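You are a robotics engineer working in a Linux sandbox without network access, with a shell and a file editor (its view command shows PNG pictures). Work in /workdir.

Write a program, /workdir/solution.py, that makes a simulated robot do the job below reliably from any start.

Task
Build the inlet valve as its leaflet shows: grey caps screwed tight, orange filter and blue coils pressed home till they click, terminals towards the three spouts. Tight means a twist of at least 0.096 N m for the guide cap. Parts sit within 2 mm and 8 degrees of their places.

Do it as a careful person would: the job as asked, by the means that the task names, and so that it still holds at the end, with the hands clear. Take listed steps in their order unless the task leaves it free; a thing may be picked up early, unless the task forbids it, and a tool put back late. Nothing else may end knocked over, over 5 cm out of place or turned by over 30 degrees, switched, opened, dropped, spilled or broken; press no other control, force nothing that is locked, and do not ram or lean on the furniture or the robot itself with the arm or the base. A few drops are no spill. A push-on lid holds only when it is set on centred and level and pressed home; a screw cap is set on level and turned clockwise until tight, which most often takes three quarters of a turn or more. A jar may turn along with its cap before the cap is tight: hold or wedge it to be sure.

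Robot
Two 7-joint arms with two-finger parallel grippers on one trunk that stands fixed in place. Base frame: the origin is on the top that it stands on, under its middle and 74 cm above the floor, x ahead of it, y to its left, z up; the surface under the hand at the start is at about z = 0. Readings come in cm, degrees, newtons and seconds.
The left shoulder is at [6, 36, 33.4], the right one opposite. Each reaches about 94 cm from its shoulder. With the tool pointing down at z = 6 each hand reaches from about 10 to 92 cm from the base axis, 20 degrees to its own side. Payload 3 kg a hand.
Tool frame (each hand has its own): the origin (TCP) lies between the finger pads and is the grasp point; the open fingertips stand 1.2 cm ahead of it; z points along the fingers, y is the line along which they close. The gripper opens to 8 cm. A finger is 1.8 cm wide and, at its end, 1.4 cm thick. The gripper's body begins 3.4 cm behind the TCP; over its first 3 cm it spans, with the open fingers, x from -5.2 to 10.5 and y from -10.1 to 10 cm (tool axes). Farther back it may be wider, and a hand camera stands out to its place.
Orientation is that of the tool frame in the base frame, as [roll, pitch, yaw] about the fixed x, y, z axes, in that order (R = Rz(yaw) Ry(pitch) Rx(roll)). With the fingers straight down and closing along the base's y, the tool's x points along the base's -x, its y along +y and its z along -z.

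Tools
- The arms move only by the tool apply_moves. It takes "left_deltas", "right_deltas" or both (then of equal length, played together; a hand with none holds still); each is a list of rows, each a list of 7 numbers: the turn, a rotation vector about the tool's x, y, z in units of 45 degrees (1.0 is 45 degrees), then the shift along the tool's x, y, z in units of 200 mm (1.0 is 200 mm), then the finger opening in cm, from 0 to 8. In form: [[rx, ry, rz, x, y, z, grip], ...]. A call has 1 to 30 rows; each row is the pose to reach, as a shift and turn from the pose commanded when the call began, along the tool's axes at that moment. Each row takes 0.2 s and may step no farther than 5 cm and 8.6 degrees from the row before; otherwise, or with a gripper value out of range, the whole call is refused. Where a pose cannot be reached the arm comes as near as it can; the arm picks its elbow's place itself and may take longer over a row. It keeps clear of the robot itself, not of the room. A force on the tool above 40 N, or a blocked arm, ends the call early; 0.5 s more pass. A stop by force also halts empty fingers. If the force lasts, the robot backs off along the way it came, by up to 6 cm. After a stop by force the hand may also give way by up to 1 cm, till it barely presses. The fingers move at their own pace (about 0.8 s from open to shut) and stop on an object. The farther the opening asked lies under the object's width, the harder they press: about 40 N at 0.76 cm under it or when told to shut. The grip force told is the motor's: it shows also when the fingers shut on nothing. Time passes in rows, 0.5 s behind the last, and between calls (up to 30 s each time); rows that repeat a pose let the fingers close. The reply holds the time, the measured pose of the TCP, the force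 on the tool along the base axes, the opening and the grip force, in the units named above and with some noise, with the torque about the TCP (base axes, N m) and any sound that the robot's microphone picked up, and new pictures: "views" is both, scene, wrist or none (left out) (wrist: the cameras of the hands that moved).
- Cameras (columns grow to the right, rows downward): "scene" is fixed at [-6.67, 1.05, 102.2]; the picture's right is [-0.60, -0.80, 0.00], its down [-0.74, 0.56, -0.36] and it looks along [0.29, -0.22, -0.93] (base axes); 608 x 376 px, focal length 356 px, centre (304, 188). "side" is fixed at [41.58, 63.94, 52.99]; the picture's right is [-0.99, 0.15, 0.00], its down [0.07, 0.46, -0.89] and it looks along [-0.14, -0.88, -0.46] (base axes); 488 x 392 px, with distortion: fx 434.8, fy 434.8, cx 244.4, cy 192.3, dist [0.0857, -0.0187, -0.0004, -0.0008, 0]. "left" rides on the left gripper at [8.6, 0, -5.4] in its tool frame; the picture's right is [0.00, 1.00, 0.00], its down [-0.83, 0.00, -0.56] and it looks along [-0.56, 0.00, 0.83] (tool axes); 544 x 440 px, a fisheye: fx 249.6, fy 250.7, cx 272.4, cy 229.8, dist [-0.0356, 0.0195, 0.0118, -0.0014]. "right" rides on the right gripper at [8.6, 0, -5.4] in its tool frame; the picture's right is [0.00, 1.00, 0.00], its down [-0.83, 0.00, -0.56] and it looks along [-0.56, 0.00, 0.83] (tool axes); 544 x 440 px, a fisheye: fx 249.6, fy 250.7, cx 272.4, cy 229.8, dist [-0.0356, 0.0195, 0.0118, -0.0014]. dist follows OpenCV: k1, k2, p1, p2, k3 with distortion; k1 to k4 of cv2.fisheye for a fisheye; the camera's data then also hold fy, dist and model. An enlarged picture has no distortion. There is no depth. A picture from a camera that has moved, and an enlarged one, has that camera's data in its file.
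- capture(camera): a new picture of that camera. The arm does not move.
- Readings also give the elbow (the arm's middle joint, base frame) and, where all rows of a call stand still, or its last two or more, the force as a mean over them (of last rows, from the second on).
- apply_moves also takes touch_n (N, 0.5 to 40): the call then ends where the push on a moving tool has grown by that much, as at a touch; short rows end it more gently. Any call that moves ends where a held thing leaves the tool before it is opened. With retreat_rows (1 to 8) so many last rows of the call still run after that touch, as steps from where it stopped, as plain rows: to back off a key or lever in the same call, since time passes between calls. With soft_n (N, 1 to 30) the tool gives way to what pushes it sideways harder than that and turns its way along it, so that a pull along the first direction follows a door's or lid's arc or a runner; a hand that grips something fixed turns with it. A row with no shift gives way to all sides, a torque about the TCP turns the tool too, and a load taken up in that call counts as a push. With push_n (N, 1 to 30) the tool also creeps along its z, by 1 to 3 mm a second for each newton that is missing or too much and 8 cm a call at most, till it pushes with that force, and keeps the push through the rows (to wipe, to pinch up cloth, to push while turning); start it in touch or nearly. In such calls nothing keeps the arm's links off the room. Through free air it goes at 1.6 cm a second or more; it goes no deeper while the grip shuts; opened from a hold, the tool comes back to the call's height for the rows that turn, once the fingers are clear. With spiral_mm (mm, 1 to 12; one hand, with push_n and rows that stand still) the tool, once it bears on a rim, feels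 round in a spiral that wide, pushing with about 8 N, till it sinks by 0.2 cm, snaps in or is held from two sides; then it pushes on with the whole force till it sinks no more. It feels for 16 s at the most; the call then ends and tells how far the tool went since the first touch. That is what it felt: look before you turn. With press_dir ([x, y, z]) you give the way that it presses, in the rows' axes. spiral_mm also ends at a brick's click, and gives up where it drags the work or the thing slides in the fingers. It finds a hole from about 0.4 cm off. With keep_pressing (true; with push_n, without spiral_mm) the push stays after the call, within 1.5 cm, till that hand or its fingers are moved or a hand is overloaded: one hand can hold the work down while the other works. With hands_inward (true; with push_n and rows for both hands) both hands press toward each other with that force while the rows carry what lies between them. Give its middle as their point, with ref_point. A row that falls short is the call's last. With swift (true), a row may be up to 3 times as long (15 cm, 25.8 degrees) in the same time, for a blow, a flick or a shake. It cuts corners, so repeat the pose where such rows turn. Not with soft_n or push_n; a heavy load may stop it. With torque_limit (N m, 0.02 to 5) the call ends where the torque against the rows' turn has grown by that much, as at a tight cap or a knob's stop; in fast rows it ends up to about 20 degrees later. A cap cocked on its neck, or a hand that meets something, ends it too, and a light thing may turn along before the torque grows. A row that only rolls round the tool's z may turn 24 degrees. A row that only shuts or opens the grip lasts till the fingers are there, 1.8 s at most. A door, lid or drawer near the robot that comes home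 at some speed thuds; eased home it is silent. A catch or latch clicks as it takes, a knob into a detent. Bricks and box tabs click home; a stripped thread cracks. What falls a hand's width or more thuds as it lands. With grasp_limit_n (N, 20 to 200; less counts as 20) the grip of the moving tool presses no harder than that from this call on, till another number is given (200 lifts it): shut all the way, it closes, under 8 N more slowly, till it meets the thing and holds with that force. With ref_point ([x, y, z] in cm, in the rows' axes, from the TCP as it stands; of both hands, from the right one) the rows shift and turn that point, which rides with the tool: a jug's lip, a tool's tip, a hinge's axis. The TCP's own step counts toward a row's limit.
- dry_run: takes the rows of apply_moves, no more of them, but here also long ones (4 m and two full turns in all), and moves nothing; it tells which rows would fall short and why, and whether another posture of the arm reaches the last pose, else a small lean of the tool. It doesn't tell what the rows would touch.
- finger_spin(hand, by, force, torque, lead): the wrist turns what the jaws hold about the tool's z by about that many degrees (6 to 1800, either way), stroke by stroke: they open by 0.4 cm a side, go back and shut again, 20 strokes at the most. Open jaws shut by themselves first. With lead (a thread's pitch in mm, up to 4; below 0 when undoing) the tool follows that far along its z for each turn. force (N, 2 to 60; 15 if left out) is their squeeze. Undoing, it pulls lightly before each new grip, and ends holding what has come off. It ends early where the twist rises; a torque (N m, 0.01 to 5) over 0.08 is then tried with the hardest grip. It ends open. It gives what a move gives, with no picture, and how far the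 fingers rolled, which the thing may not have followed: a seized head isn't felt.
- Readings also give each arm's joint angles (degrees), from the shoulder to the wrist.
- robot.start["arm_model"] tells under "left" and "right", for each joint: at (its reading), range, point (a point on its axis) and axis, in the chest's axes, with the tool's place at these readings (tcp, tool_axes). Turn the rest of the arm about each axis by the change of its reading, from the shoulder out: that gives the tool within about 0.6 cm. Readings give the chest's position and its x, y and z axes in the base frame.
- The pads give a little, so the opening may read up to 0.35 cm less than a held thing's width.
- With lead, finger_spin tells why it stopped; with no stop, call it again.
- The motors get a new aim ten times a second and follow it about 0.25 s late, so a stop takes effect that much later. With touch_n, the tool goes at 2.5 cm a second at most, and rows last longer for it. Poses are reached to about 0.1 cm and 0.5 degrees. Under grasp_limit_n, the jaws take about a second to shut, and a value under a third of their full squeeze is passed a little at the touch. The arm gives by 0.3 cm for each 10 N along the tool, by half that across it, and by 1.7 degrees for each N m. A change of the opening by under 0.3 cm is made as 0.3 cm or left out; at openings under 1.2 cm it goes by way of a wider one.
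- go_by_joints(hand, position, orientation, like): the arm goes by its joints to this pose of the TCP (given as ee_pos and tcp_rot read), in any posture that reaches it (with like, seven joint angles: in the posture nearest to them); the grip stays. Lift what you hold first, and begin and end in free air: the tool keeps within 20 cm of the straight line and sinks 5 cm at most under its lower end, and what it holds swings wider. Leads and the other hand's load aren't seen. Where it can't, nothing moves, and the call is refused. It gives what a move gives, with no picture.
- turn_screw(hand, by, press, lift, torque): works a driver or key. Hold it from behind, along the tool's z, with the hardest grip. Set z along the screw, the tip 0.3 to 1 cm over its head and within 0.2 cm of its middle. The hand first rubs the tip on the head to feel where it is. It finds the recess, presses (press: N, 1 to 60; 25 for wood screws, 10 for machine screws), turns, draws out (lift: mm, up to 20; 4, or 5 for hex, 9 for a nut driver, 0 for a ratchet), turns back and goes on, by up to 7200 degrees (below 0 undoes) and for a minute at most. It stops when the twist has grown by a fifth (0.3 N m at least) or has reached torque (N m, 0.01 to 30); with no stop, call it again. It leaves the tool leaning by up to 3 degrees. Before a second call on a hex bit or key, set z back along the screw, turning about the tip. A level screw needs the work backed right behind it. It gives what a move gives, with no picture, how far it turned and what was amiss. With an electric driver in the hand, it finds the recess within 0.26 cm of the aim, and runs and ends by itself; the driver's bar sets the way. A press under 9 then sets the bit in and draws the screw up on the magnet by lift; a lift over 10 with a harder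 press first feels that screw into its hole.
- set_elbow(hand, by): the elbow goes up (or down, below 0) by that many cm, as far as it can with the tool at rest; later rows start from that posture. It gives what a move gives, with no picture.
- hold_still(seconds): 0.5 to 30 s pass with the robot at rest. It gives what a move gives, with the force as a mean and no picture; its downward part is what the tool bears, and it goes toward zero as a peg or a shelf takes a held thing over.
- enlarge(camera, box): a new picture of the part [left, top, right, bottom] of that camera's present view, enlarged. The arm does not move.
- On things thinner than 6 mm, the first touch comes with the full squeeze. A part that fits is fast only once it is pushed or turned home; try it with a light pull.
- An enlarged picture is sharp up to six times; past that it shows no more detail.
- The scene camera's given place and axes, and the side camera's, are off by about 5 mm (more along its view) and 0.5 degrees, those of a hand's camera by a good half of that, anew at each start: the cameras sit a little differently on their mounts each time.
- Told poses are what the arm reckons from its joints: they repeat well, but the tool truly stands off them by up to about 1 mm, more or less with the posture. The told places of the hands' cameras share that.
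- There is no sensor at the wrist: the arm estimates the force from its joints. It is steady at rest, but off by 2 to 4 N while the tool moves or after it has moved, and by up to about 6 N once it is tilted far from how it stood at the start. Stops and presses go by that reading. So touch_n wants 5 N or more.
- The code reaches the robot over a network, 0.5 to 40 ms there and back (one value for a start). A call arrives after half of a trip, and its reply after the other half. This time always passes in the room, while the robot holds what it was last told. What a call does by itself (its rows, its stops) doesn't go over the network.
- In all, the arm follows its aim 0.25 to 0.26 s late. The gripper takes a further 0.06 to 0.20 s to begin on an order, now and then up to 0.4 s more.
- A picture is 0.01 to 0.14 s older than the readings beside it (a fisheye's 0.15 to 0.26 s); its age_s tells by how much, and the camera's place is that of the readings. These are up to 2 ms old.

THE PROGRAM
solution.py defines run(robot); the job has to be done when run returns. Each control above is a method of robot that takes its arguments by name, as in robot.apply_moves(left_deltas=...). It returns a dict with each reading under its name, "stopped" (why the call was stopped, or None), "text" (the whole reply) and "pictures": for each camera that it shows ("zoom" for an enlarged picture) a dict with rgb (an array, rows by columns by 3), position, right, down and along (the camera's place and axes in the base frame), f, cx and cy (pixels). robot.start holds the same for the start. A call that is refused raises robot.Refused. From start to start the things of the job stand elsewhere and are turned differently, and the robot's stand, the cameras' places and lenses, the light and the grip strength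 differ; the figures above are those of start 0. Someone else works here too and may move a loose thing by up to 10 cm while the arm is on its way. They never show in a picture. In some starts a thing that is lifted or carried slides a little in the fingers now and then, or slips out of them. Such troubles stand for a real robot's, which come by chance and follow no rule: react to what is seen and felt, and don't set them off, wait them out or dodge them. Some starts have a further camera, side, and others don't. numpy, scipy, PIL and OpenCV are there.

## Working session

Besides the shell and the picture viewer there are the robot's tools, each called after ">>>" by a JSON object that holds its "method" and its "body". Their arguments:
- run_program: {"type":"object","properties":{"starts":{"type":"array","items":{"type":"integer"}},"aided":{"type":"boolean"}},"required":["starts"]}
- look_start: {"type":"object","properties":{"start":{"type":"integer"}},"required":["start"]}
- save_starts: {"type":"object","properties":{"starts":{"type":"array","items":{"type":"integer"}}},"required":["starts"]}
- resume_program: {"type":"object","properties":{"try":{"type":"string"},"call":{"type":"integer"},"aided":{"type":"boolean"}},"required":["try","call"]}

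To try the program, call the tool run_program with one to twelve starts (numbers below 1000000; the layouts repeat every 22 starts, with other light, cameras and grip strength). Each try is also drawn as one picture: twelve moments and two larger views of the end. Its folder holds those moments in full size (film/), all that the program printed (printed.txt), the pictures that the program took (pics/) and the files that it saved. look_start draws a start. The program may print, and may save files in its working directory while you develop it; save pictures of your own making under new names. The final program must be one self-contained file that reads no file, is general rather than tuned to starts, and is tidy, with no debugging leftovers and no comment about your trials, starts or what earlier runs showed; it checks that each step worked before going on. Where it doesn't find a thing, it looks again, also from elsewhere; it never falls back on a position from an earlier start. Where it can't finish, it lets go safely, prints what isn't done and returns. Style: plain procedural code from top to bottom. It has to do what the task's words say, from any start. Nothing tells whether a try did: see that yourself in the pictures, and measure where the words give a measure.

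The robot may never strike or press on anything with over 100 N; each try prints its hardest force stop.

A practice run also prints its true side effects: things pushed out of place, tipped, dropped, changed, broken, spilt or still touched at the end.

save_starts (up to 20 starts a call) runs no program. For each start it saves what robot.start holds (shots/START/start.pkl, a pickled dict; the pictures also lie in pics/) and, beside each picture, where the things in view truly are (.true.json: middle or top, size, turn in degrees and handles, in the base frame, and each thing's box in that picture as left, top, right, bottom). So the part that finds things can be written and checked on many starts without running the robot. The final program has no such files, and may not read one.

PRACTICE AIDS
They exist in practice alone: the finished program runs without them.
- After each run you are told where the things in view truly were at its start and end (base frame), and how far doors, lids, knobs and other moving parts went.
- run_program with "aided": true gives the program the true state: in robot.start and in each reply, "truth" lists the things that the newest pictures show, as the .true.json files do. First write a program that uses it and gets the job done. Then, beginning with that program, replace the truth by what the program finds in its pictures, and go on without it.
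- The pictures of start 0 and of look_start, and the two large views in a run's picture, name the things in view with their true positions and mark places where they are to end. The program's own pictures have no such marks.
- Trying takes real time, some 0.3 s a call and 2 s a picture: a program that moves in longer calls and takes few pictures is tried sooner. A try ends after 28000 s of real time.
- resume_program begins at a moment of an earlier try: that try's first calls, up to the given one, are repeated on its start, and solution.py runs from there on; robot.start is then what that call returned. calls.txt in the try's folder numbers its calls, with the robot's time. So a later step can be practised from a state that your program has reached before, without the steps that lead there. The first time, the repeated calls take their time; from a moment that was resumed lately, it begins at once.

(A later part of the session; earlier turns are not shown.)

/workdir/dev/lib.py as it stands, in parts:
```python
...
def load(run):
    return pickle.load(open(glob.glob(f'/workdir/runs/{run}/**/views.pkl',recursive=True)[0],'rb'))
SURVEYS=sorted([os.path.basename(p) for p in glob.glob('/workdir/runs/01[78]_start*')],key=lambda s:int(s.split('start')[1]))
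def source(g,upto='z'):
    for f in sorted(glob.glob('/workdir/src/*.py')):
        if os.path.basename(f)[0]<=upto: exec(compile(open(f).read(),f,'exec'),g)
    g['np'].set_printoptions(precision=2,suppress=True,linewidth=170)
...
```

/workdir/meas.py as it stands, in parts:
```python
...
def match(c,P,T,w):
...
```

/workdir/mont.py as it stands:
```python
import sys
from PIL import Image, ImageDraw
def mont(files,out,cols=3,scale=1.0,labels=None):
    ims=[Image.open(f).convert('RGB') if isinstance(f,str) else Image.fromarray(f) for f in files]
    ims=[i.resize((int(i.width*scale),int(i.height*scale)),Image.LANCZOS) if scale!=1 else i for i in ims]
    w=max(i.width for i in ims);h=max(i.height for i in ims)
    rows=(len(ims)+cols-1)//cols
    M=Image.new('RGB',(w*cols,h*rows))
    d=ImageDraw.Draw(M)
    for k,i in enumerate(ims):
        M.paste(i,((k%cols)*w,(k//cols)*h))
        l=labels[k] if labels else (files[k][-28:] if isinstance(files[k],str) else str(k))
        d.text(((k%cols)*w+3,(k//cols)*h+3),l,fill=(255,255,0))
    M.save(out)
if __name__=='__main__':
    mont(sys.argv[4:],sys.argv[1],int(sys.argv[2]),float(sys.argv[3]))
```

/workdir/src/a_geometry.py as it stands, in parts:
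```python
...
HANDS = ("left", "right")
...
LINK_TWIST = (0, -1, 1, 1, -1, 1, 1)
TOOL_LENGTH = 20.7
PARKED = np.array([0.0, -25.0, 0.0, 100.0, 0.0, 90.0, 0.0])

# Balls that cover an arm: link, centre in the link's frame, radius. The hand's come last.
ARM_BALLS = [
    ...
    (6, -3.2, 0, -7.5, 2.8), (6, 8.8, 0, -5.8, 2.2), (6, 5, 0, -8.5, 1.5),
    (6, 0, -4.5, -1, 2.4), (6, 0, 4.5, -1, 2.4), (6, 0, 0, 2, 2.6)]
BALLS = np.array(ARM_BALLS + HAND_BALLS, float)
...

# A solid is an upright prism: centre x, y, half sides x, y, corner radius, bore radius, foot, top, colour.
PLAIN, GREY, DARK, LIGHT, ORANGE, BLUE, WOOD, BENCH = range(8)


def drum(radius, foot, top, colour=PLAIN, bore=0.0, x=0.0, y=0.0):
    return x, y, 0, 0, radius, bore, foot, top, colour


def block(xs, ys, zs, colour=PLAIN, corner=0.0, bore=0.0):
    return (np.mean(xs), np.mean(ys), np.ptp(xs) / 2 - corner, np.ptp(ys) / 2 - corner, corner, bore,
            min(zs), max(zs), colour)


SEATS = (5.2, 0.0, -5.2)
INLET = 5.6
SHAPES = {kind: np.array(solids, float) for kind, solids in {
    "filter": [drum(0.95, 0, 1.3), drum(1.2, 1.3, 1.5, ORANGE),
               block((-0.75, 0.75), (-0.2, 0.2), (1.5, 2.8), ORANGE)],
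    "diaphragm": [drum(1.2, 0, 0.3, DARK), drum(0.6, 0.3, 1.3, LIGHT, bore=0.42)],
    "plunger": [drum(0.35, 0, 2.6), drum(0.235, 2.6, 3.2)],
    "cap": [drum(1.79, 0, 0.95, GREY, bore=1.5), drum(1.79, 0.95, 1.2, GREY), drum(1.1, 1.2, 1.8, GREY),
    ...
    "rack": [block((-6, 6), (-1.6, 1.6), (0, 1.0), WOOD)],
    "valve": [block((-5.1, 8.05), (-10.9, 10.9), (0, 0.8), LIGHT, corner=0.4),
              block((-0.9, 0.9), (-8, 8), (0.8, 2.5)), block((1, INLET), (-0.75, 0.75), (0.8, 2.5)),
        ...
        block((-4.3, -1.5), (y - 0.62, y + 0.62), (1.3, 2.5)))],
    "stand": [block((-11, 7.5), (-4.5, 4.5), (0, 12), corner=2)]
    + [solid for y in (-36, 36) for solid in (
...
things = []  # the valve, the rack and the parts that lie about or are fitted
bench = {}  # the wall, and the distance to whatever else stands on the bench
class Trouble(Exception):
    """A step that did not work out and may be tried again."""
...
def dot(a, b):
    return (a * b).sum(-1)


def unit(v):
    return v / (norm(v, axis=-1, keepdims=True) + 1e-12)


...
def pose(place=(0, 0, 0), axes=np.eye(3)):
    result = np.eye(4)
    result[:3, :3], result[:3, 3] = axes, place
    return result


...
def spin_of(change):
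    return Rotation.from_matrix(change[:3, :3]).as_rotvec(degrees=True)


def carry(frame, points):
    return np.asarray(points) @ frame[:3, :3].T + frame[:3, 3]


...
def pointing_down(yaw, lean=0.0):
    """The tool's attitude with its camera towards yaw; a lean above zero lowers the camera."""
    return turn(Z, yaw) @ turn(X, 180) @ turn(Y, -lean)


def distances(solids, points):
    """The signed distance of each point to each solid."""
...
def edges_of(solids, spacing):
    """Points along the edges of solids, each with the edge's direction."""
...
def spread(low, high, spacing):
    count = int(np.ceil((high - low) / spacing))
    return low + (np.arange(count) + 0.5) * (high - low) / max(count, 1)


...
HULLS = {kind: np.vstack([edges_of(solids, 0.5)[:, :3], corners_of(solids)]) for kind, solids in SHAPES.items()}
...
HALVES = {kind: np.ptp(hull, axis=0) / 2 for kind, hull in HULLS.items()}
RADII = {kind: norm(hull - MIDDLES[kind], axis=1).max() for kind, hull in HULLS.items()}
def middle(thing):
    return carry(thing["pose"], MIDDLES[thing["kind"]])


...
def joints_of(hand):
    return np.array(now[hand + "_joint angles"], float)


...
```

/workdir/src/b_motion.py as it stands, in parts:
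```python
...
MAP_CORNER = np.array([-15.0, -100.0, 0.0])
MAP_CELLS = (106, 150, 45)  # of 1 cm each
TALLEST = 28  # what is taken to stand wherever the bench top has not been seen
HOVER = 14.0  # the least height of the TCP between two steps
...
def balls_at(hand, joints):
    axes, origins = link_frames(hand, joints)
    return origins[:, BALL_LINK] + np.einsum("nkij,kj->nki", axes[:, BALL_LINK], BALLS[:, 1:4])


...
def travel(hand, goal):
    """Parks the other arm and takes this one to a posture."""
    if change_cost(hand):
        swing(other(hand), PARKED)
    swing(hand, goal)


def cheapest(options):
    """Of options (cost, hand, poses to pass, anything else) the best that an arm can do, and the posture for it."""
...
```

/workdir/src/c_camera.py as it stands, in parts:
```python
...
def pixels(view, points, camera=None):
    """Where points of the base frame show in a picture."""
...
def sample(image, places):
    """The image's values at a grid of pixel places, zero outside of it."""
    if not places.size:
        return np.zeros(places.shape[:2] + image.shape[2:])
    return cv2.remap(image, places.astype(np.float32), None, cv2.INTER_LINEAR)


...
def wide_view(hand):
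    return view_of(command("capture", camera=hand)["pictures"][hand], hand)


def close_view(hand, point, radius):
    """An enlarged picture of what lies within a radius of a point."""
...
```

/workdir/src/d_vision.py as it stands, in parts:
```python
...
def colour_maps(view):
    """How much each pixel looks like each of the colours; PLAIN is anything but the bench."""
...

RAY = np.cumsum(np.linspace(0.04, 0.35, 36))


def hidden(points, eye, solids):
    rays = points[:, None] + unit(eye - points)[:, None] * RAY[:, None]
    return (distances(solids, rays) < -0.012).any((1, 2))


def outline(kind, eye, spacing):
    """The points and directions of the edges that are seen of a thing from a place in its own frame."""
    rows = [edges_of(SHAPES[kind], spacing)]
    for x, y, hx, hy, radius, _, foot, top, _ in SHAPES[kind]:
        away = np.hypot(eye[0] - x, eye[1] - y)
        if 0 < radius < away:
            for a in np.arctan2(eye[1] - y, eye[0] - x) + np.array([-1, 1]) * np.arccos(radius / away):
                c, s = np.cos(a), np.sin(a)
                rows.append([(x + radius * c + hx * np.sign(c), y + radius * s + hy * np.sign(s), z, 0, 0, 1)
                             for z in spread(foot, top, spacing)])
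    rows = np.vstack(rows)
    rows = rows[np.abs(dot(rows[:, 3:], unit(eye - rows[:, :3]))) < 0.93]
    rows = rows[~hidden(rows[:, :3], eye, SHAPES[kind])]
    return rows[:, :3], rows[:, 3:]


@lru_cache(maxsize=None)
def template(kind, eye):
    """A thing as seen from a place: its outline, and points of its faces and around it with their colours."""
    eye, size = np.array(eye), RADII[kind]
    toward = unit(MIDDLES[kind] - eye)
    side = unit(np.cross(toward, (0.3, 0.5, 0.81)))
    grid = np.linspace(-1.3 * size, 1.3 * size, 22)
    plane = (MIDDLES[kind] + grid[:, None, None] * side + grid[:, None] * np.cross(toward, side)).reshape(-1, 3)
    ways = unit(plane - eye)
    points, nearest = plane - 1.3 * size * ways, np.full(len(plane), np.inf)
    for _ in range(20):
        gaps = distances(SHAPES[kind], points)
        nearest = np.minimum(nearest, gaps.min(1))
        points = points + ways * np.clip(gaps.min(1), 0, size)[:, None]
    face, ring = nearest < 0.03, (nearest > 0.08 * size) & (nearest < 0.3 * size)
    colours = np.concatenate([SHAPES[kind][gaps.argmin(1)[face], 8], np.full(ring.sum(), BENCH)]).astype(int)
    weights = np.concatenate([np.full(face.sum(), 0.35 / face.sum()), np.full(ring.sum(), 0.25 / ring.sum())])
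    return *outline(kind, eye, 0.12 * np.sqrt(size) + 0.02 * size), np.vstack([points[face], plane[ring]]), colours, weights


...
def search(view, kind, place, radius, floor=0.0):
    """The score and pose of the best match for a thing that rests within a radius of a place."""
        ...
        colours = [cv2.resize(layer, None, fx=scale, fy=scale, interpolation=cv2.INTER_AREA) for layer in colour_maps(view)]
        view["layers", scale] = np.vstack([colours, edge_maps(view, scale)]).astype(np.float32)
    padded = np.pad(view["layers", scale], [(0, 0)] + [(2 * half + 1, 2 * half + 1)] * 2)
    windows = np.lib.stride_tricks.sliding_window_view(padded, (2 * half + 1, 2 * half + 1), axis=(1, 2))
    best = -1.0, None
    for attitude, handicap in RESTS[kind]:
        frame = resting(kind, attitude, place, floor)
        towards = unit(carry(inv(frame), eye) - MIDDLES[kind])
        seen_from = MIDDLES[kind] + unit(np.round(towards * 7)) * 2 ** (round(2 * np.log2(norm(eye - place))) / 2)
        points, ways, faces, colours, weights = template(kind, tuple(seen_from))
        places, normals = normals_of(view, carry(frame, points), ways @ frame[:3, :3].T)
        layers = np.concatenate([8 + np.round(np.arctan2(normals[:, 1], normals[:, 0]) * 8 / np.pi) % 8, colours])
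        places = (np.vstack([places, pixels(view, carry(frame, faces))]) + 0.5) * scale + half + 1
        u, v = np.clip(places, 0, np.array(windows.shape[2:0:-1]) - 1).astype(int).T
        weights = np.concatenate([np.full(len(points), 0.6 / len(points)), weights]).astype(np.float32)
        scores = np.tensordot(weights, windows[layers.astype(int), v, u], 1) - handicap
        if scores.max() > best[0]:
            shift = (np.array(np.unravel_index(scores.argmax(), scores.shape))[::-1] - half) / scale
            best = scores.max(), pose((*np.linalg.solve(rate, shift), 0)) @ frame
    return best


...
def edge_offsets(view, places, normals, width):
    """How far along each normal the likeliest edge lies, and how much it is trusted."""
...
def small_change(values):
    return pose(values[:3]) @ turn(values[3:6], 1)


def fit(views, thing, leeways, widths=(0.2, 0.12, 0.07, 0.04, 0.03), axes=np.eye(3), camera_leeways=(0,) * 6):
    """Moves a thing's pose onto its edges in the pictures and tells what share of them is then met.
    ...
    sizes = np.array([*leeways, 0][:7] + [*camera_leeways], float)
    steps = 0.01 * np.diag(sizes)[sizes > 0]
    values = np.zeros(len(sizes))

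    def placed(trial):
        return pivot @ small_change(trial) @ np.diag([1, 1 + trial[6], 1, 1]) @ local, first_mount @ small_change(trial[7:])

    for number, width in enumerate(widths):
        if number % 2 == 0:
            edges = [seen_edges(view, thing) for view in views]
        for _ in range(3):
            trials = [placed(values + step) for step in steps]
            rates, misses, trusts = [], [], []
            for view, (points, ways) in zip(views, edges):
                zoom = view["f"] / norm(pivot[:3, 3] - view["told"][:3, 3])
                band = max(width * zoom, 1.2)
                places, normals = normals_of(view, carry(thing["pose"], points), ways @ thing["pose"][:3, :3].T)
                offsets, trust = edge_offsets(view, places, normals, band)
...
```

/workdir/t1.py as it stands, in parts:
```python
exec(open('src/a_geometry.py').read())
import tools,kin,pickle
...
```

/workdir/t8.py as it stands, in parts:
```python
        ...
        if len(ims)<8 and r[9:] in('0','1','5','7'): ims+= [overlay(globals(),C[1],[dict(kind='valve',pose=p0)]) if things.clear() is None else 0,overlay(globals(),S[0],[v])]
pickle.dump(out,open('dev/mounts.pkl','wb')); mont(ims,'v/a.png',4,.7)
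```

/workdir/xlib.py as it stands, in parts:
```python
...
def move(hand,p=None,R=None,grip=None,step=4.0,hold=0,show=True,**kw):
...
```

View /workdir/v/a.png

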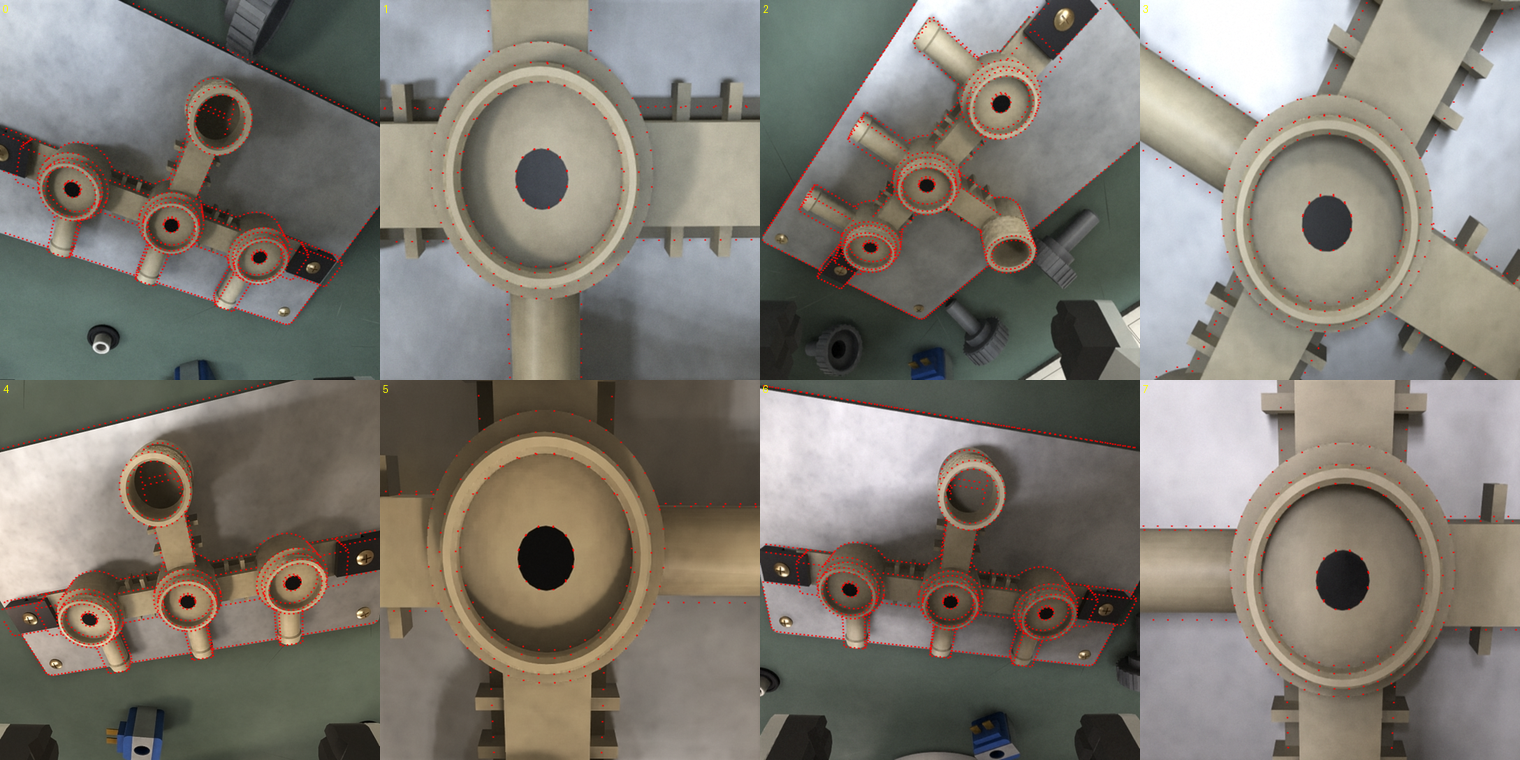

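```bash
cd /workdir && cat > t9.py <<'E'
import sys; sys.path.insert(0,'dev')
from lib import *; source(globals())
M=pickle.load(open('dev/mounts.pkl','rb'))
names='ro ri zr rb zb rd zd xi rio rii zi x0 x1 y1 zp pw pz iw iz sp'.split()
p=np.array([1.45,1.23,3.55,1.7,2.9,.4,2.9,5.6,1.3,1.01,4.4,-5.1,8.05,10.9,.8,.68,2.5,.68,2.5,5.2])
def model(p):
    ro,ri,zr,rb,zb,rd,zd,xi,rio,rii,zi,x0,x1,y1,zp,pw,pz,iw,iz,sp=p; P=[];W=[];C=[]
    a=np.arange(40)*2*np.pi/40; c,s=np.cos(a),np.sin(a)
    def circ(k,x,y,r,z): P.append(np.c_[x+r*c,y+r*s,z+0*a]);W.append(np.c_[-s,c,0*a]);C.extend([k]*40)
    def line(k,A,B,n): P.append(np.linspace(A,B,n));W.append(np.tile(unit(np.array(B,float)-A),(n,1)));C.extend([k]*n)
    for y in(sp,0,-sp): circ(0,0,y,ro,zr);circ(1,0,y,ri,zr);circ(2,0,y,rb,zb);circ(3,0,y,rd,zd)
    circ(4,xi,0,rio,zi);circ(5,xi,0,rii,zi)
    for x in(x0,x1): line(6,(x,-10,zp),(x,10,zp),40)
    for s_ in(-1,1):
        line(7,(-4,s_*y1,zp),(7,s_*y1,zp),30); line(9,(2,s_*iw,iz),(4.2,s_*iw,iz),10)
        for t in(-1,1): line(8,(s_*pw,t*1.9,pz),(s_*pw,t*3.3,pz),8)
    return np.vstack(P),np.vstack(W),np.array(C)
cover=SHAPES['valve'].copy(); cover[1,2]=.6; cover[2,3]=.6; cover=cover[cover[:,4]!=.4]; cover[:,4]-=.04*(cover[:,4]>0); cover[:,5]+=.04*(cover[:,5]>0); cover[:,7]-=.12
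sets=[]
for r in SURVEYS:
    d=load(r)
    for h in HANDS:
        if (r,h) in M and M[r,h][1][2,3]<.1:
            V=[v for v in d['views'] if v['name'] in('calib','seat') and v['hand']==h]
            for v in V:
                v['truth']=None; P=model(p)[0]; eye=carry(inv(M[r,h][1]),(v['told']@M[r,h][0])[:3,3]); u=pixels(v,carry(M[r,h][1],P),v['told']@M[r,h][0])
                v['ok']=~hidden(P,eye,cover)&((u>6)&(u<np.array(v['rgb'].shape[1::-1])-6)).all(1)
            sets.append(dict(V=V,x=np.r_[M[r,h][0][:3,3],spin_of(M[r,h][0]),np.zeros(6)],P=M[r,h][1],n=r[9:]+h[0]))
sig=np.array([.3]*3+[.3]*3+[1,1,.06,.1,.1,1])
for width in(.12,.1,.08,.06,.05,.04,.03,.03):
    A=np.eye(len(p))/.3**2; b=np.zeros(len(p)); keep=[]; st=[]
    P,W,C=model(p); dP=[model(p+1e-3*e)[0] for e in np.eye(len(p))]
    for s in sets:
        J=[];R=[];T=[]
        for v in s['V']:
            k=v['ok']; f=lambda x,P:pixels(v,carry(s['P']@small_change(x[6:]),P[k]),v['told']@small_change(x[:6]))
            u=f(s['x'],P); al=unit(f(s['x'],P+.01*W)-u); n=np.c_[al[:,1],-al[:,0]]; zoom=v['f']/18; band=max(width*zoom,1.2)
            o,t=edge_offsets(v,u,n,band); del v['slopes']
            J.append(np.array([dot(f(s['x'],q)-u,n) for q in dP]+[dot(f(s['x']+1e-3*e,P)-u,n) for e in np.eye(12)]).T*1e3/band); R.append(o/band); T.append(t); st.append(np.c_[C[k],o/zoom,t])
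        J,R,T=map(np.concatenate,(J,R,T)); w=.3*T/(1+(R/.7)**2); H=J.T*w@J; g=J.T*w@R; m=len(p)
        D=inv(H[m:,m:]+np.diag(1/sig**2)); gx=g[m:]-s['x']/sig**2
        A+=H[:m,:m]-H[:m,m:]@D@H[m:,:m]; b+=g[:m]-H[:m,m:]@D@gx; keep.append((D,gx,H[m:,:m]))
    dp=np.linalg.solve(A,b); p=p+dp
    for s,(D,gx,B) in zip(sets,keep): s['x']=s['x']+D@(gx-B@dp)
st=np.vstack(st); print({n:round(v,3) for n,v in zip(names,p.tolist())})
for c in range(10): k=(st[:,0]==c); g=k&(st[:,2]>0); print(c,k.sum(),(g.sum()/k.sum()).round(2),np.median(np.abs(st[g,1])).round(3),end=' | ')
x=np.array([s['x'] for s in sets]); print('\nmean',x.mean(0),'\nstd',x.std(0))
pickle.dump({s['n']:(small_change(s['x'][:6]),s['P']@small_change(s['x'][6:])) for s in sets},open('dev/mounts2.pkl','wb'))
E
time python t9.py
```

```text
{'ro': 1.427, 'ri': 1.228, 'zr': 3.603, 'rb': 1.704, 'zb': 2.927, 'rd': 0.363, 'zd': 3.15, 'xi': 5.599, 'rio': 1.332, 'rii': 1.003, 'zi': 4.36, 'x0': -5.11, 'x1': 7.936, 'y1': 10.824, 'zp': 1.047, 'pw': 0.717, 'pz': 2.533, 'iw': 0.717, 'iz': 2.537, 'sp': 5.199}
0 13001 0.91 0.021 | 1 13000 0.98 0.027 | 2 12038 0.81 0.015 | 3 13000 1.0 0.012 | 4 4000 0.89 0.023 | 5 4000 0.98 0.013 | 6 6421 0.99 0.007 | 7 2419 0.99 0.008 | 8 3737 0.94 0.011 | 9 2241 0.95 0.012 | 
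mean [-0.02  0.07  0.01  0.02  0.05  0.05  0.02 -0.01  0.    0.03 -0.07  0.06] 
std [0.18 0.15 0.41 0.15 0.21 0.2  0.01 0.   0.01 0.02 0.04 0.1 ]
real	1m42.727s
user	1m35.768s
sys	0m11.048s
```

```bash
cd /workdir && ls runs/018_start3 runs/018_start3/pics | head -30; head -12 runs/018_start3/calls.txt | cut -c1-160; df -h . | tail -1; echo; cut -c1-260 runs/016_start0/printed.txt | head -40
```

```text
runs/018_start3:
calls.txt
film
film.png
log.txt
pics
printed.txt
solution.py
views.pkl

runs/018_start3/pics:
000_left.json
000_left.png
000_right.json
000_right.png
000_scene.json
000_scene.png
000_side.json
000_side.png
007_left.json
007_left.png
008_zoom.json
008_zoom.png
009_zoom.json
009_zoom.png
014_left.json
014_left.png
015_zoom.json
015_zoom.png
016_zoom.json
1 1.1 s apply_moves
2 1.9 s apply_moves
3 3.5 s go_by_joints
4 5.7 s go_by_joints
5 6.8 s hold_still
6 6.8 s capture
7 6.8 s enlarge
8 6.9 s enlarge
9 8.6 s go_by_joints
10 9.9 s go_by_joints
11 11.0 s hold_still
12 11.0 s capture
/dev/vda        252G  2.2G   79G   3% /

move left [ 26.04 -13.32  14.15] err [-0.08 -0.02  0.05] [-0.1  0.1  0. ] q [  16.7   23.2   50.4  129.7  -28.5   38.7 -105.3] F [1.6, -0.4, -2.6] T [0.13, 0.02, 0.15] op 1.88 0.1 t 266.8 None []
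{'name': 'valve coil', 'centre': [38.2, -33.8, 1.4], 'size': [3.2, 4.2, 2.8], 'yaw': -114.0, 'tilt': 0, 'foot_top_z': [0.0, 2.8]}
goq left [61.77 58.63  5.15 61.64 -5.08 59.93 43.  ] dq [-0.27 -0.03  0.35  0.06 -0.02  0.07  0.  ] err [-0.09  0.01 -0.01] t 271.0 None []
move left [ 38.84 -34.08   7.4 ] err [ 0.13 -0.07  0.06] [-0.2 -0.4 -0.1] q [61.9 61.4  5.  60.5 -5.6 58.2 43.3] F [-0.7, 0.7, 1.0] T [-0.11, -0.12, 0.24] op 1.88 0.1 t 271.7 None []
settle 1 [ 0.04 -0.03 -0.08] [-0.2  0.1 -0.1]
still {} [ 38.88 -34.11   2.31] F [1.6, 0.0, 0.8] T [-0.05, 0.1, 0.16] op 3.15 39.9 t 276.9 None []
move left [ 38.84 -34.08  10.4 ] err [-0.01  0.1  -0.02] [-0.1 -0.1 -0. ] q [61.6 58.   5.4 62.3 -5.4 60.  43.2] F [2.2, -0.1, -2.5] T [-0.13, 0.21, 0.25] op 3.15 40.1 t 278.1 None []
zoom left [ 38.83 -33.98   9.38] [272.4  312.92] 81.5 666.5 271.8 -3.8 (544, 544, 3) [ 0.52 -0.23 -0.82]
goq left [ 64.68  16.77   3.05 131.02  -1.65  32.24  69.  ] dq [-0.18  0.03  0.25 -0.12 -0.55  0.16  0.4 ] err [-0.03  0.01 -0.02] t 282.2 None []
move left [ 26.09 -13.33  12.5 ] err [-0.01 -0.    0.07] [0.2 0.2 0.1] q [ 64.2  16.7   3.5 131.1  -1.5  32.2  68.7] F [1.7, 0.2, -1.5] T [0.0, 0.12, 0.22] op 3.15 40.0 t 282.9 None []
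settle 3 [ 0.03  0.01 -0.07] [0.1 0.2 0.1]
zoom left [ 26.11 -13.32   8.53] [272.4  295.33] 77.0 744.4 271.8 38.8 (544, 544, 3) [ 0.56 -0.   -0.83]
move left [ 26.09 -13.33   6.5 ] err [-0.   -0.01  3.14] [0.1 0.2 0.2] q [ 64.2  20.6   3.4 130.8  -2.1  28.6  69.1] F [0.1, 1.2, -2.1] T [0.02, -0.01, 0.18] op 3.15 40.0 t 288.0 stopped in row 5 (left hand): the force on the tool changed by as much as was ask
zoom left [ 26.09 -13.34   8.64] [272.4  312.92] 81.5 666.5 271.8 -3.8 (544, 544, 3) [ 0.56 -0.   -0.83]
{'name': 'valve coil', 'centre': [25.3, -13.3, 8.8], 'size': [3.2, 4.2, 2.8], 'yaw': -91.0, 'tilt': 0, 'foot_top_z': [7.4, 10.2]}
still {'push_n': 10} [ 26.1  -13.33   7.54] F [0.5, 0.8, 0.4] T [-0.15, -0.09, 0.28] op 3.15 40.0 t 290.4 None []
 dict_keys(['stopped', 'text', 'time_s', 'left_ee_pos', 'left_tcp_rot', 'left_force', 'left_mean force', 'left_wrist_torque', 'left_opening', 'left_gripper_force', 'left_joint angles', 'left_elbow', 'right_ee_pos', 'right_tcp_rot', 'right_force', 'right_mean f
still {'push_n': 15} [ 26.1  -13.34   7.12] F [-0.4, 6.7, 12.8] T [0.1, 0.1, 0.29] op 3.15 40.1 t 292.1 None []
 
still {'push_n': 20} [ 26.1  -13.34   7.12] F [-1.2, 8.7, 17.4] T [0.14, 0.11, 0.3] op 3.15 40.1 t 293.9 None []
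 
still {'push_n': 28} [ 26.04 -13.32   7.01] F [-3.2, 16.3, 28.3] T [-0.05, 0.29, 0.29] op 3.15 40.3 t 295.6 None ['heard: snap']
about the tool's z of: [320.0, -90.0]
chest position: [-0.0, -0.0, 33.41]
chest axes: [[1.0, 0.0, 0.0002], [0.0, 1.0, -0.0001], [-0.0002, 0.0001, 1.0]]
heard: snap
stops so far: 1, the hardest at 40 N 
{'name': 'valve coil', 'centre': [25.3, -13.3, 6.1], 'size': [3.2, 4.2, 2.8], 'yaw': -91.0, 'tilt': 0, 'foot_top_z': [4.7, 7.5]}
move left [ 26.04 -13.32   7.31] err [ 0.   0.  -0.3] [-0.   0.1  0.1] q [ 64.5  24.3   3.1 130.3  -2.7  25.5  69.6] F [-1.7, 13.5, 20.8] T [-0.19, 0.26, 0.06] op 3.15 40.1 t 296.3 None []
move left [ 26.04 -13.32   7.51] err [ 0.    0.01 -0.5 ] [0.1 0.1 0.1] q [ 64.5  24.3   3.1 130.3  -2.7  25.4  69.6] F [0.4, 8.4, 8.5] T [-0.27, 0.24, 0.12] op 3.15 40.5 t 297.8 None []
move left [ 26.04 -13.31   7.01] err [0. 0. 0.] [0. 0. 0.] q [ 64.5  24.2   3.1 130.4  -2.7  25.4  69.6] F [3.7, 3.1, 2.8] T [-0.25, 0.24, 0.26] op 4.96 0.0 t 299.8 None []
move left [ 26.09 -13.33  12.  ] err [ 0.05 -0.03 -0.15] [ 0.1  0.1 -0.4] q [ 64.   17.6   3.7 131.   -1.9  31.3  69.5] F [0.0, -0.7, -1.5] T [-0.01, -0.02, 0.12] op 4.96 0.1 t 300.7 None []
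zoom left [ 26.09 -13.33   6.  ] [273.15 242.93] 61.8 1037.9 268.3 212.4 (544, 544, 3) [ 0.56  0.   -0.83]
{'name': 'valve coil', 'centre': [25.3, -13.3, 6.1], 'size': [3.2, 4.2, 2.8], 'yaw': -91.0, 'tilt': 0, 'foot_top_z': [4.7, 7.5]}
goq left [ 68.5   31.1    3.04 109.3   -2.46  39.66  73.  ] dq [-1.2   0.2   1.26 -0.2  -0.84  0.44  0.4 ] err [ 0.02 -0.   -0.03] t 302.7 None []
move left [ 26.09 -23.73  11.2 ] err [-0.02  0.01  0.03] [ 0.2 -0.2  0. ] q [ 67.4  31.    4.2 109.5  -3.6  39.4  73.8] F [1.8, 1.5, 0.2] T [-0.1, 0.17, 0.31] op 4.96 0.0 t 303.4 None []
settle 0 [-0.02  0.02  0.  ] [ 0.  -0.1 -0. ]
still {'grasp_limit_n': 20} [ 26.08 -23.71   6.2 ] F [2.1, 2.2, 1.2] T [-0.25, -0.04, 0.19] op 0.62 20.7 t 309.0 None []
move left [ 26.09 -23.73  14.2 ] err [ 0.02  0.04 -0.04] [-0.1  0.2  0. ] q [ 66.8  28.    4.8 109.2  -3.1  43.1  73.3] F [0.7, -0.1, -0.2] T [0.0, 0.04, 0.06] op 0.62 20.4 t 310.1 None []
zoom left [ 26.11 -23.69  13.16] [272.4  312.92] 69.9 799.6 271.8 -42.6 (544, 544, 3) [ 0.56  0.   -0.83]
```

```bash
cd /workdir && python - <<'E'
import re
def sub(f,a,b):
    s=open(f).read(); assert s.count(a)==1,(f,a,s.count(a)); open(f,'w').write(s.replace(a,b))
f='src/a_geometry.py'
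sub(f,'''# A solid is an upright prism: centre x, y, half sides x, y, corner radius, bore radius, foot, top, colour.
PLAIN, GREY, DARK, LIGHT, ORANGE, BLUE, WOOD, BENCH = range(8)''','''# A solid is an upright prism: centre x, y, half sides x, y, corner radius, bore radius, foot, top, colour.
# A ROUGH one only stands for the room that something takes up: its edges are not looked for.
PLAIN, GREY, DARK, LIGHT, ORANGE, BLUE, WOOD, BENCH, ROUGH = range(9)''')
s=open(f).read(); i=s.index('    "valve": [block'); j=s.index('    "stand":')
s=s[:i]+'''    "valve": [block((-5.1, 7.93), (-10.82, 10.82), (0, 1.02), LIGHT),
              block((-0.72, 0.72), (-8, 8), (1, 2.51)), block((0, INLET - 1.1), (-0.72, 0.72), (1, 2.51)),
              drum(1.33, 1, 4.34, bore=1.0, x=INLET)]
    + [block((-1, 1), (8 * side, 10.6 * side), (1, 2.9), ROUGH) for side in (-1, 1)]
    + [solid for y in SEATS for solid in (
        drum(1.7, 1, 2.9, y=y), drum(1.43, 2.9, 3.58, bore=1.23, y=y), drum(0.36, 3.12, 3.13, DARK, y=y),
        block((-4.3, -1.5), (y - 0.55, y + 0.55), (1.3, 2.5), ROUGH))],
'''+s[j:]
open(f,'w').write(s)
sub(f,'''TOOL_LENGTH = 20.7
''','''TOOL_LENGTH = 20.7
CAMERA = np.array([8.6, 0.0, -5.4])  # in the tool frame
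CAMERA_SLANT = 34.3  # of its view to the fingers
''')
sub(f,'(6, 0, 0, 2, 2.6)]','(6, 0, 0, 1.1, 2.3)]')
sub(f,'''def all_of''','''def all_of''') if 0 else None
f='src/d_vision.py'
s=open(f).read(); i=s.index('RAY = np.cumsum'); j=s.index('@lru_cache(maxsize=None)\ndef template')
s=s[:i]+'''def hidden(points, eye, solids):
    """Which points the solids hide from the eye."""
    ways, gone = unit(eye - points), np.full(len(points), 0.04)
    covered, open_rays = np.zeros(len(points), bool), np.arange(len(points))
    for least_step in np.linspace(0.04, 0.35, 36):
        if not len(open_rays):
            break
        gaps = distances(solids, points[open_rays] + gone[open_rays, None] * ways[open_rays]).min(-1)
        covered[open_rays] = gaps < -0.012
        gone[open_rays] += np.maximum(gaps, least_step)
        open_rays = open_rays[(gaps >= -0.012) & (gone[open_rays] < 12)]
    return covered


def outline(kind, eye, spacing):
    """The points and directions of the edges that are seen of a thing from a place in its own frame."""
    solids = SHAPES[kind][SHAPES[kind][:, 8] != ROUGH]
    rows = [edges_of(solids, spacing)]
    for x, y, hx, hy, radius, _, foot, top, _ in solids:
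        away = np.hypot(eye[0] - x, eye[1] - y)
        if 0 < radius < away:
            for a in np.arctan2(eye[1] - y, eye[0] - x) + np.array([-1, 1]) * np.arccos(radius / away):
                c, s = np.cos(a), np.sin(a)
                rows.append([(x + radius * c + hx * np.sign(c), y + radius * s + hy * np.sign(s), z, 0, 0, 1)
                             for z in spread(foot, top, spacing)])
    rows = np.vstack(rows)
    rows = rows[np.abs(dot(rows[:, 3:], unit(eye - rows[:, :3]))) < 0.93]
    rows = rows[~hidden(rows[:, :3], eye, SHAPES[kind])]
    return rows[:, :3], rows[:, 3:]


'''+s[j:]
open(f,'w').write(s)
sub(f,'colours = np.concatenate([SHAPES[kind][gaps.argmin(1)[face], 8], np.full(ring.sum(), BENCH)]).astype(int)','colours = np.concatenate([SHAPES[kind][gaps.argmin(1)[face], 8] % ROUGH, np.full(ring.sum(), BENCH)])')
sub(f,'unit(np.round(towards * 7))','unit(np.round(towards * min(7, 14 / RADII[kind])))')
sub(f,'''        layers = np.concatenate([8 + np.round(np.arctan2(normals[:, 1], normals[:, 0]) * 8 / np.pi) % 8, colours])
''','''        layers = np.concatenate([8 + np.round(np.arctan2(normals[:, 1], normals[:, 0]) * 8 / np.pi) % 8,
                                 np.where((colours == BENCH) & (floor > 0), PLAIN, colours)])
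''')
sub(f,'''        if number % 2 == 0:
''','''        if number % 3 == 0:
''')
E
cat > src/e_survey.py <<'E'


# ---------------------------------------------------------------- taking stock of the bench

COUNTS = {"valve": 1, "rack": 1, "coil": 3, "filter": 1, "cap": 3, "diaphragm": 3, "plunger": 3}
CLUES = {"valve": LIGHT, "rack": WOOD, "coil": BLUE, "filter": ORANGE, "cap": GREY, "diaphragm": GREY, "plunger": PLAIN}
RACK_HOLES = ((-4.2, 0, 0.3), (0, 0, 0.3), (4.2, 0, 0.3))
GOOD_MATCH = 0.6
ON_BENCH = (0.5, 0.5, 0.01, 0.1, 0.1, 8)
POSTS = ((34, 10), (29, -14), (34, -38), (29, -62))
OTHER_POSTS = ((24, -50), (40, -26), (24, -2), (38, 22))


def all_of(kind):
    return [thing for thing in things if thing["kind"] == kind]


def forget(thing):
    things[:] = [known for known in things if known is not thing]


def map_grid(step, height=0.0):
    xs, ys = (np.arange(0, count, step) for count in MAP_CELLS[:2])
    return MAP_CORNER + np.stack(np.meshgrid(xs, ys, [height], indexing="ij"), -1)[:, :, 0]


def likely_places(view, kind):
    """The places where a picture shows a blob of the thing's colour and size with some bench around it."""
    grid, size = map_grid(0.4, HALVES[kind].min()), RADII[kind] / 0.4
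    places = pixels(view, grid)
    clue, top = (sample(colour_maps(view)[colour], places) for colour in (CLUES[kind], BENCH))
    blob = cv2.GaussianBlur(clue, (0, 0), size / 4) - cv2.GaussianBlur(clue, (0, 0), size)
    peaks = (blob == ndimage.maximum_filter(blob, int(size) + 1)) & (blob > 0.2)
    return grid[peaks & (cv2.GaussianBlur(top, (0, 0), 1.3 * size) > 0.15)]


def find(kind, views):
    """Adds the best matches in these pictures to the things known, as many as are missing."""
    if len(all_of(kind)) >= COUNTS[kind]:
        return
    matches = [(*search(view, kind, place, 0.5 * RADII[kind] + 0.3), view)
               for view in views for place in likely_places(view, kind)
               if not any(norm(middle(thing) - place) < HALVES[thing["kind"]].min() + 0.6 for thing in things
                          if thing["kind"] != "valve")]
    for score, frame, view in sorted(matches, key=lambda match: -match[0]):
        thing = dict(kind=kind, pose=frame, floor=0.0)
        if score > GOOD_MATCH and len(all_of(kind)) < COUNTS[kind] and not any(
                norm(middle(thing) - middle(known)) < 1.5 for known in things):
            fit([view], thing, ON_BENCH, widths=(0.3, 0.2, 0.1))
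            things.append(thing)


def clear_map():
    """Begins the map anew: whatever has not been seen is taken to be in the way."""
    bench["heights"] = np.where(distances(SHAPES["stand"], map_grid(1)).min(-1) < 6, 0, TALLEST)
    bench["bare"] = np.zeros(MAP_CELLS[:2], bool)


def draw_map(views):
    """Carves the room above the bench by the rays that reach it, and sets the walls where the bench ends."""
    grid, heights = map_grid(1), bench["heights"]
    for view in views:
        bare = cv2.morphologyEx((colour_maps(view)[BENCH] > 0.7).astype(np.uint8), cv2.MORPH_OPEN, np.ones((3, 3)))
        _, labels, stats, _ = cv2.connectedComponentsWithStats(bare, connectivity=4)
        bare = bare * (stats[:, cv2.CC_STAT_AREA] > 600)[labels]
        bench["bare"] |= sample(cv2.erode(bare, np.ones((3, 3))), pixels(view, grid)) > 0
        for thing in things:
            hull = cv2.convexHull(pixels(view, carry(thing["pose"], HULLS[thing["kind"]])).round().astype(np.int32))
            cv2.fillConvexPoly(bare, hull, 1)
            cv2.polylines(bare, [hull], True, 1, 9)
        passed = cv2.erode(cv2.dilate(bare, np.ones((5, 5))), np.ones((9, 9)))
        for height in range(TALLEST):
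            heights[(sample(passed, pixels(view, grid + height * Z)) > 0) & (heights > height)] = height
    bench["distance"] = ndimage.distance_transform_edt(heights[..., None] <= np.arange(MAP_CELLS[2])) - 0.5
    arms = np.vstack([balls_at(hand, posture)[0] for hand in HANDS for posture in (joints_of(hand), PARKED)])
    bench["side wall"] = grid[0, bench["bare"].sum(0) > 10, 1].min(initial=arms[:, 1].min() - 5) - 1
    bench["far wall"] = grid[bench["bare"].sum(1) > 10, 0, 0].max(initial=arms[:, 0].max() + 8)


def look_down(x, y, height):
    """Takes a camera to a place where it looks straight down, and returns its wide view."""
    attitudes = {yaw: pointing_down(yaw, -CAMERA_SLANT) for yaw in range(0, 360, 90)}
    post = cheapest([dict(cost=yaw % 180 / 90, hand=hand, way=[pose((x, y, height) - carry(attitude, CAMERA)) @ attitude])
                     for hand in HANDS for yaw, attitude in attitudes.items()], add_posture)
    if post is None:
        raise Trouble("neither hand gets there to look")
    travel(post["hand"], post["posture"])
    return wide_view(post["hand"])


def scan(posts):
    """Looks at the bench from these places and maps it; returns the wide and the enlarged pictures."""
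    wide, close = [], []
    for x, y in posts:
        if y > bench["side wall"] - 6:
            y = max(y, bench["side wall"] + 17)
            try:
                wide.append(look_down(x, y, 42))
            except Trouble as trouble:
                print(trouble)
                continue
            close += [close_view(wide[-1]["hand"], np.array([ahead, y, 0.0]), 16) for ahead in (19, 44)]
            draw_map(wide[-1:])
    return wide, close


def calibrate(hand):
    """Finds how a camera sits on its hand by turning the wrist over the valve, or else over the rack."""
    options = [dict(cost=(HOVER - height) / 4 + 6 * (thing["kind"] == "rack"), hand=hand, thing=thing,
                    way=[pose(thing["pose"][:3, 3] + height * Z) @ pointing_down(yaw) @ pose(-back * X) for back in (0, 7)])
               for thing in all_of("valve") + all_of("rack") for height in HOVERS for yaw in range(0, 360, 30)]
    post = cheapest(options, add_posture)
    if post is None:
        return False
    thing, views = post["thing"], []
    rolls = sorted((-165, -45, 75), key=lambda roll: -abs(roll - post["posture"][6]))
    for roll in rolls:
        travel(hand, np.append(post["posture"][:6], roll))
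        if hand not in bench_tint:
            wide_view(hand)
        views.append(close_view(hand, middle(thing), 8.5))
    travel(hand, post["posture"])
    move(hand, post["way"][1])
    views.append(close_view(hand, middle(thing), 8.5))
    return fit(views, thing, (0.7, 0.7, 0.02, 0.1, 0.1, 2), widths=(0.7, 0.5, 0.3, 0.2, 0.12, 0.07, 0.04, 0.03),
               camera_leeways=(0.3,) * 6) > 0.4


def take_stock():
    """Finds the valve, the rack and the parts, maps what else is there, and calibrates the cameras."""
    clear_map()
    draw_map([])
    wide, close = [], []
    for posts in (POSTS, OTHER_POSTS):
        if not (all_of("valve") and all_of("rack")):
            wide, close = (old + new for old, new in zip((wide, close), scan(posts)))
            find("valve", wide)
            find("rack", wide)
    if not (all_of("valve") and all_of("rack")):
        raise Trouble("the valve or the plungers' rack is not to be seen")
    draw_map(wide)
    for hand in sorted(HANDS, key=change_cost):
        if calibrate(hand):
            bench["hands"].append(hand)
    rack = all_of("rack")[0]
    fit([min(close, key=lambda view: norm(pixels(view, middle(rack)) - view["rgb"].shape[0] / 2))], rack, ON_BENCH,
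        widths=(0.5, 0.3, 0.2, 0.1))
    things.extend(dict(kind="plunger", pose=rack["pose"] @ pose(hole), floor=hole[2]) for hole in RACK_HOLES)
    for kind in COUNTS:
        find(kind, close)
    clear_map()
    draw_map(wide)
    bench["views"] = wide


def look_for(kind):
    """Looks for the parts of a kind that are missing: around where one was last, then all over the bench."""
    x, y = bench.pop("last seen", middle(all_of("valve")[0]))[:2]
    for posts in ([(x, y)], POSTS, OTHER_POSTS):
        if len(all_of(kind)) < COUNTS[kind]:
            wide, close = scan(posts)
            for missing in COUNTS:
                find(missing, close)
            draw_map(bench["views"] + wide)
    if len(all_of(kind)) < COUNTS[kind]:
        raise Trouble(f"a {kind} is nowhere to be seen")
E
```

```text
(no output)
```

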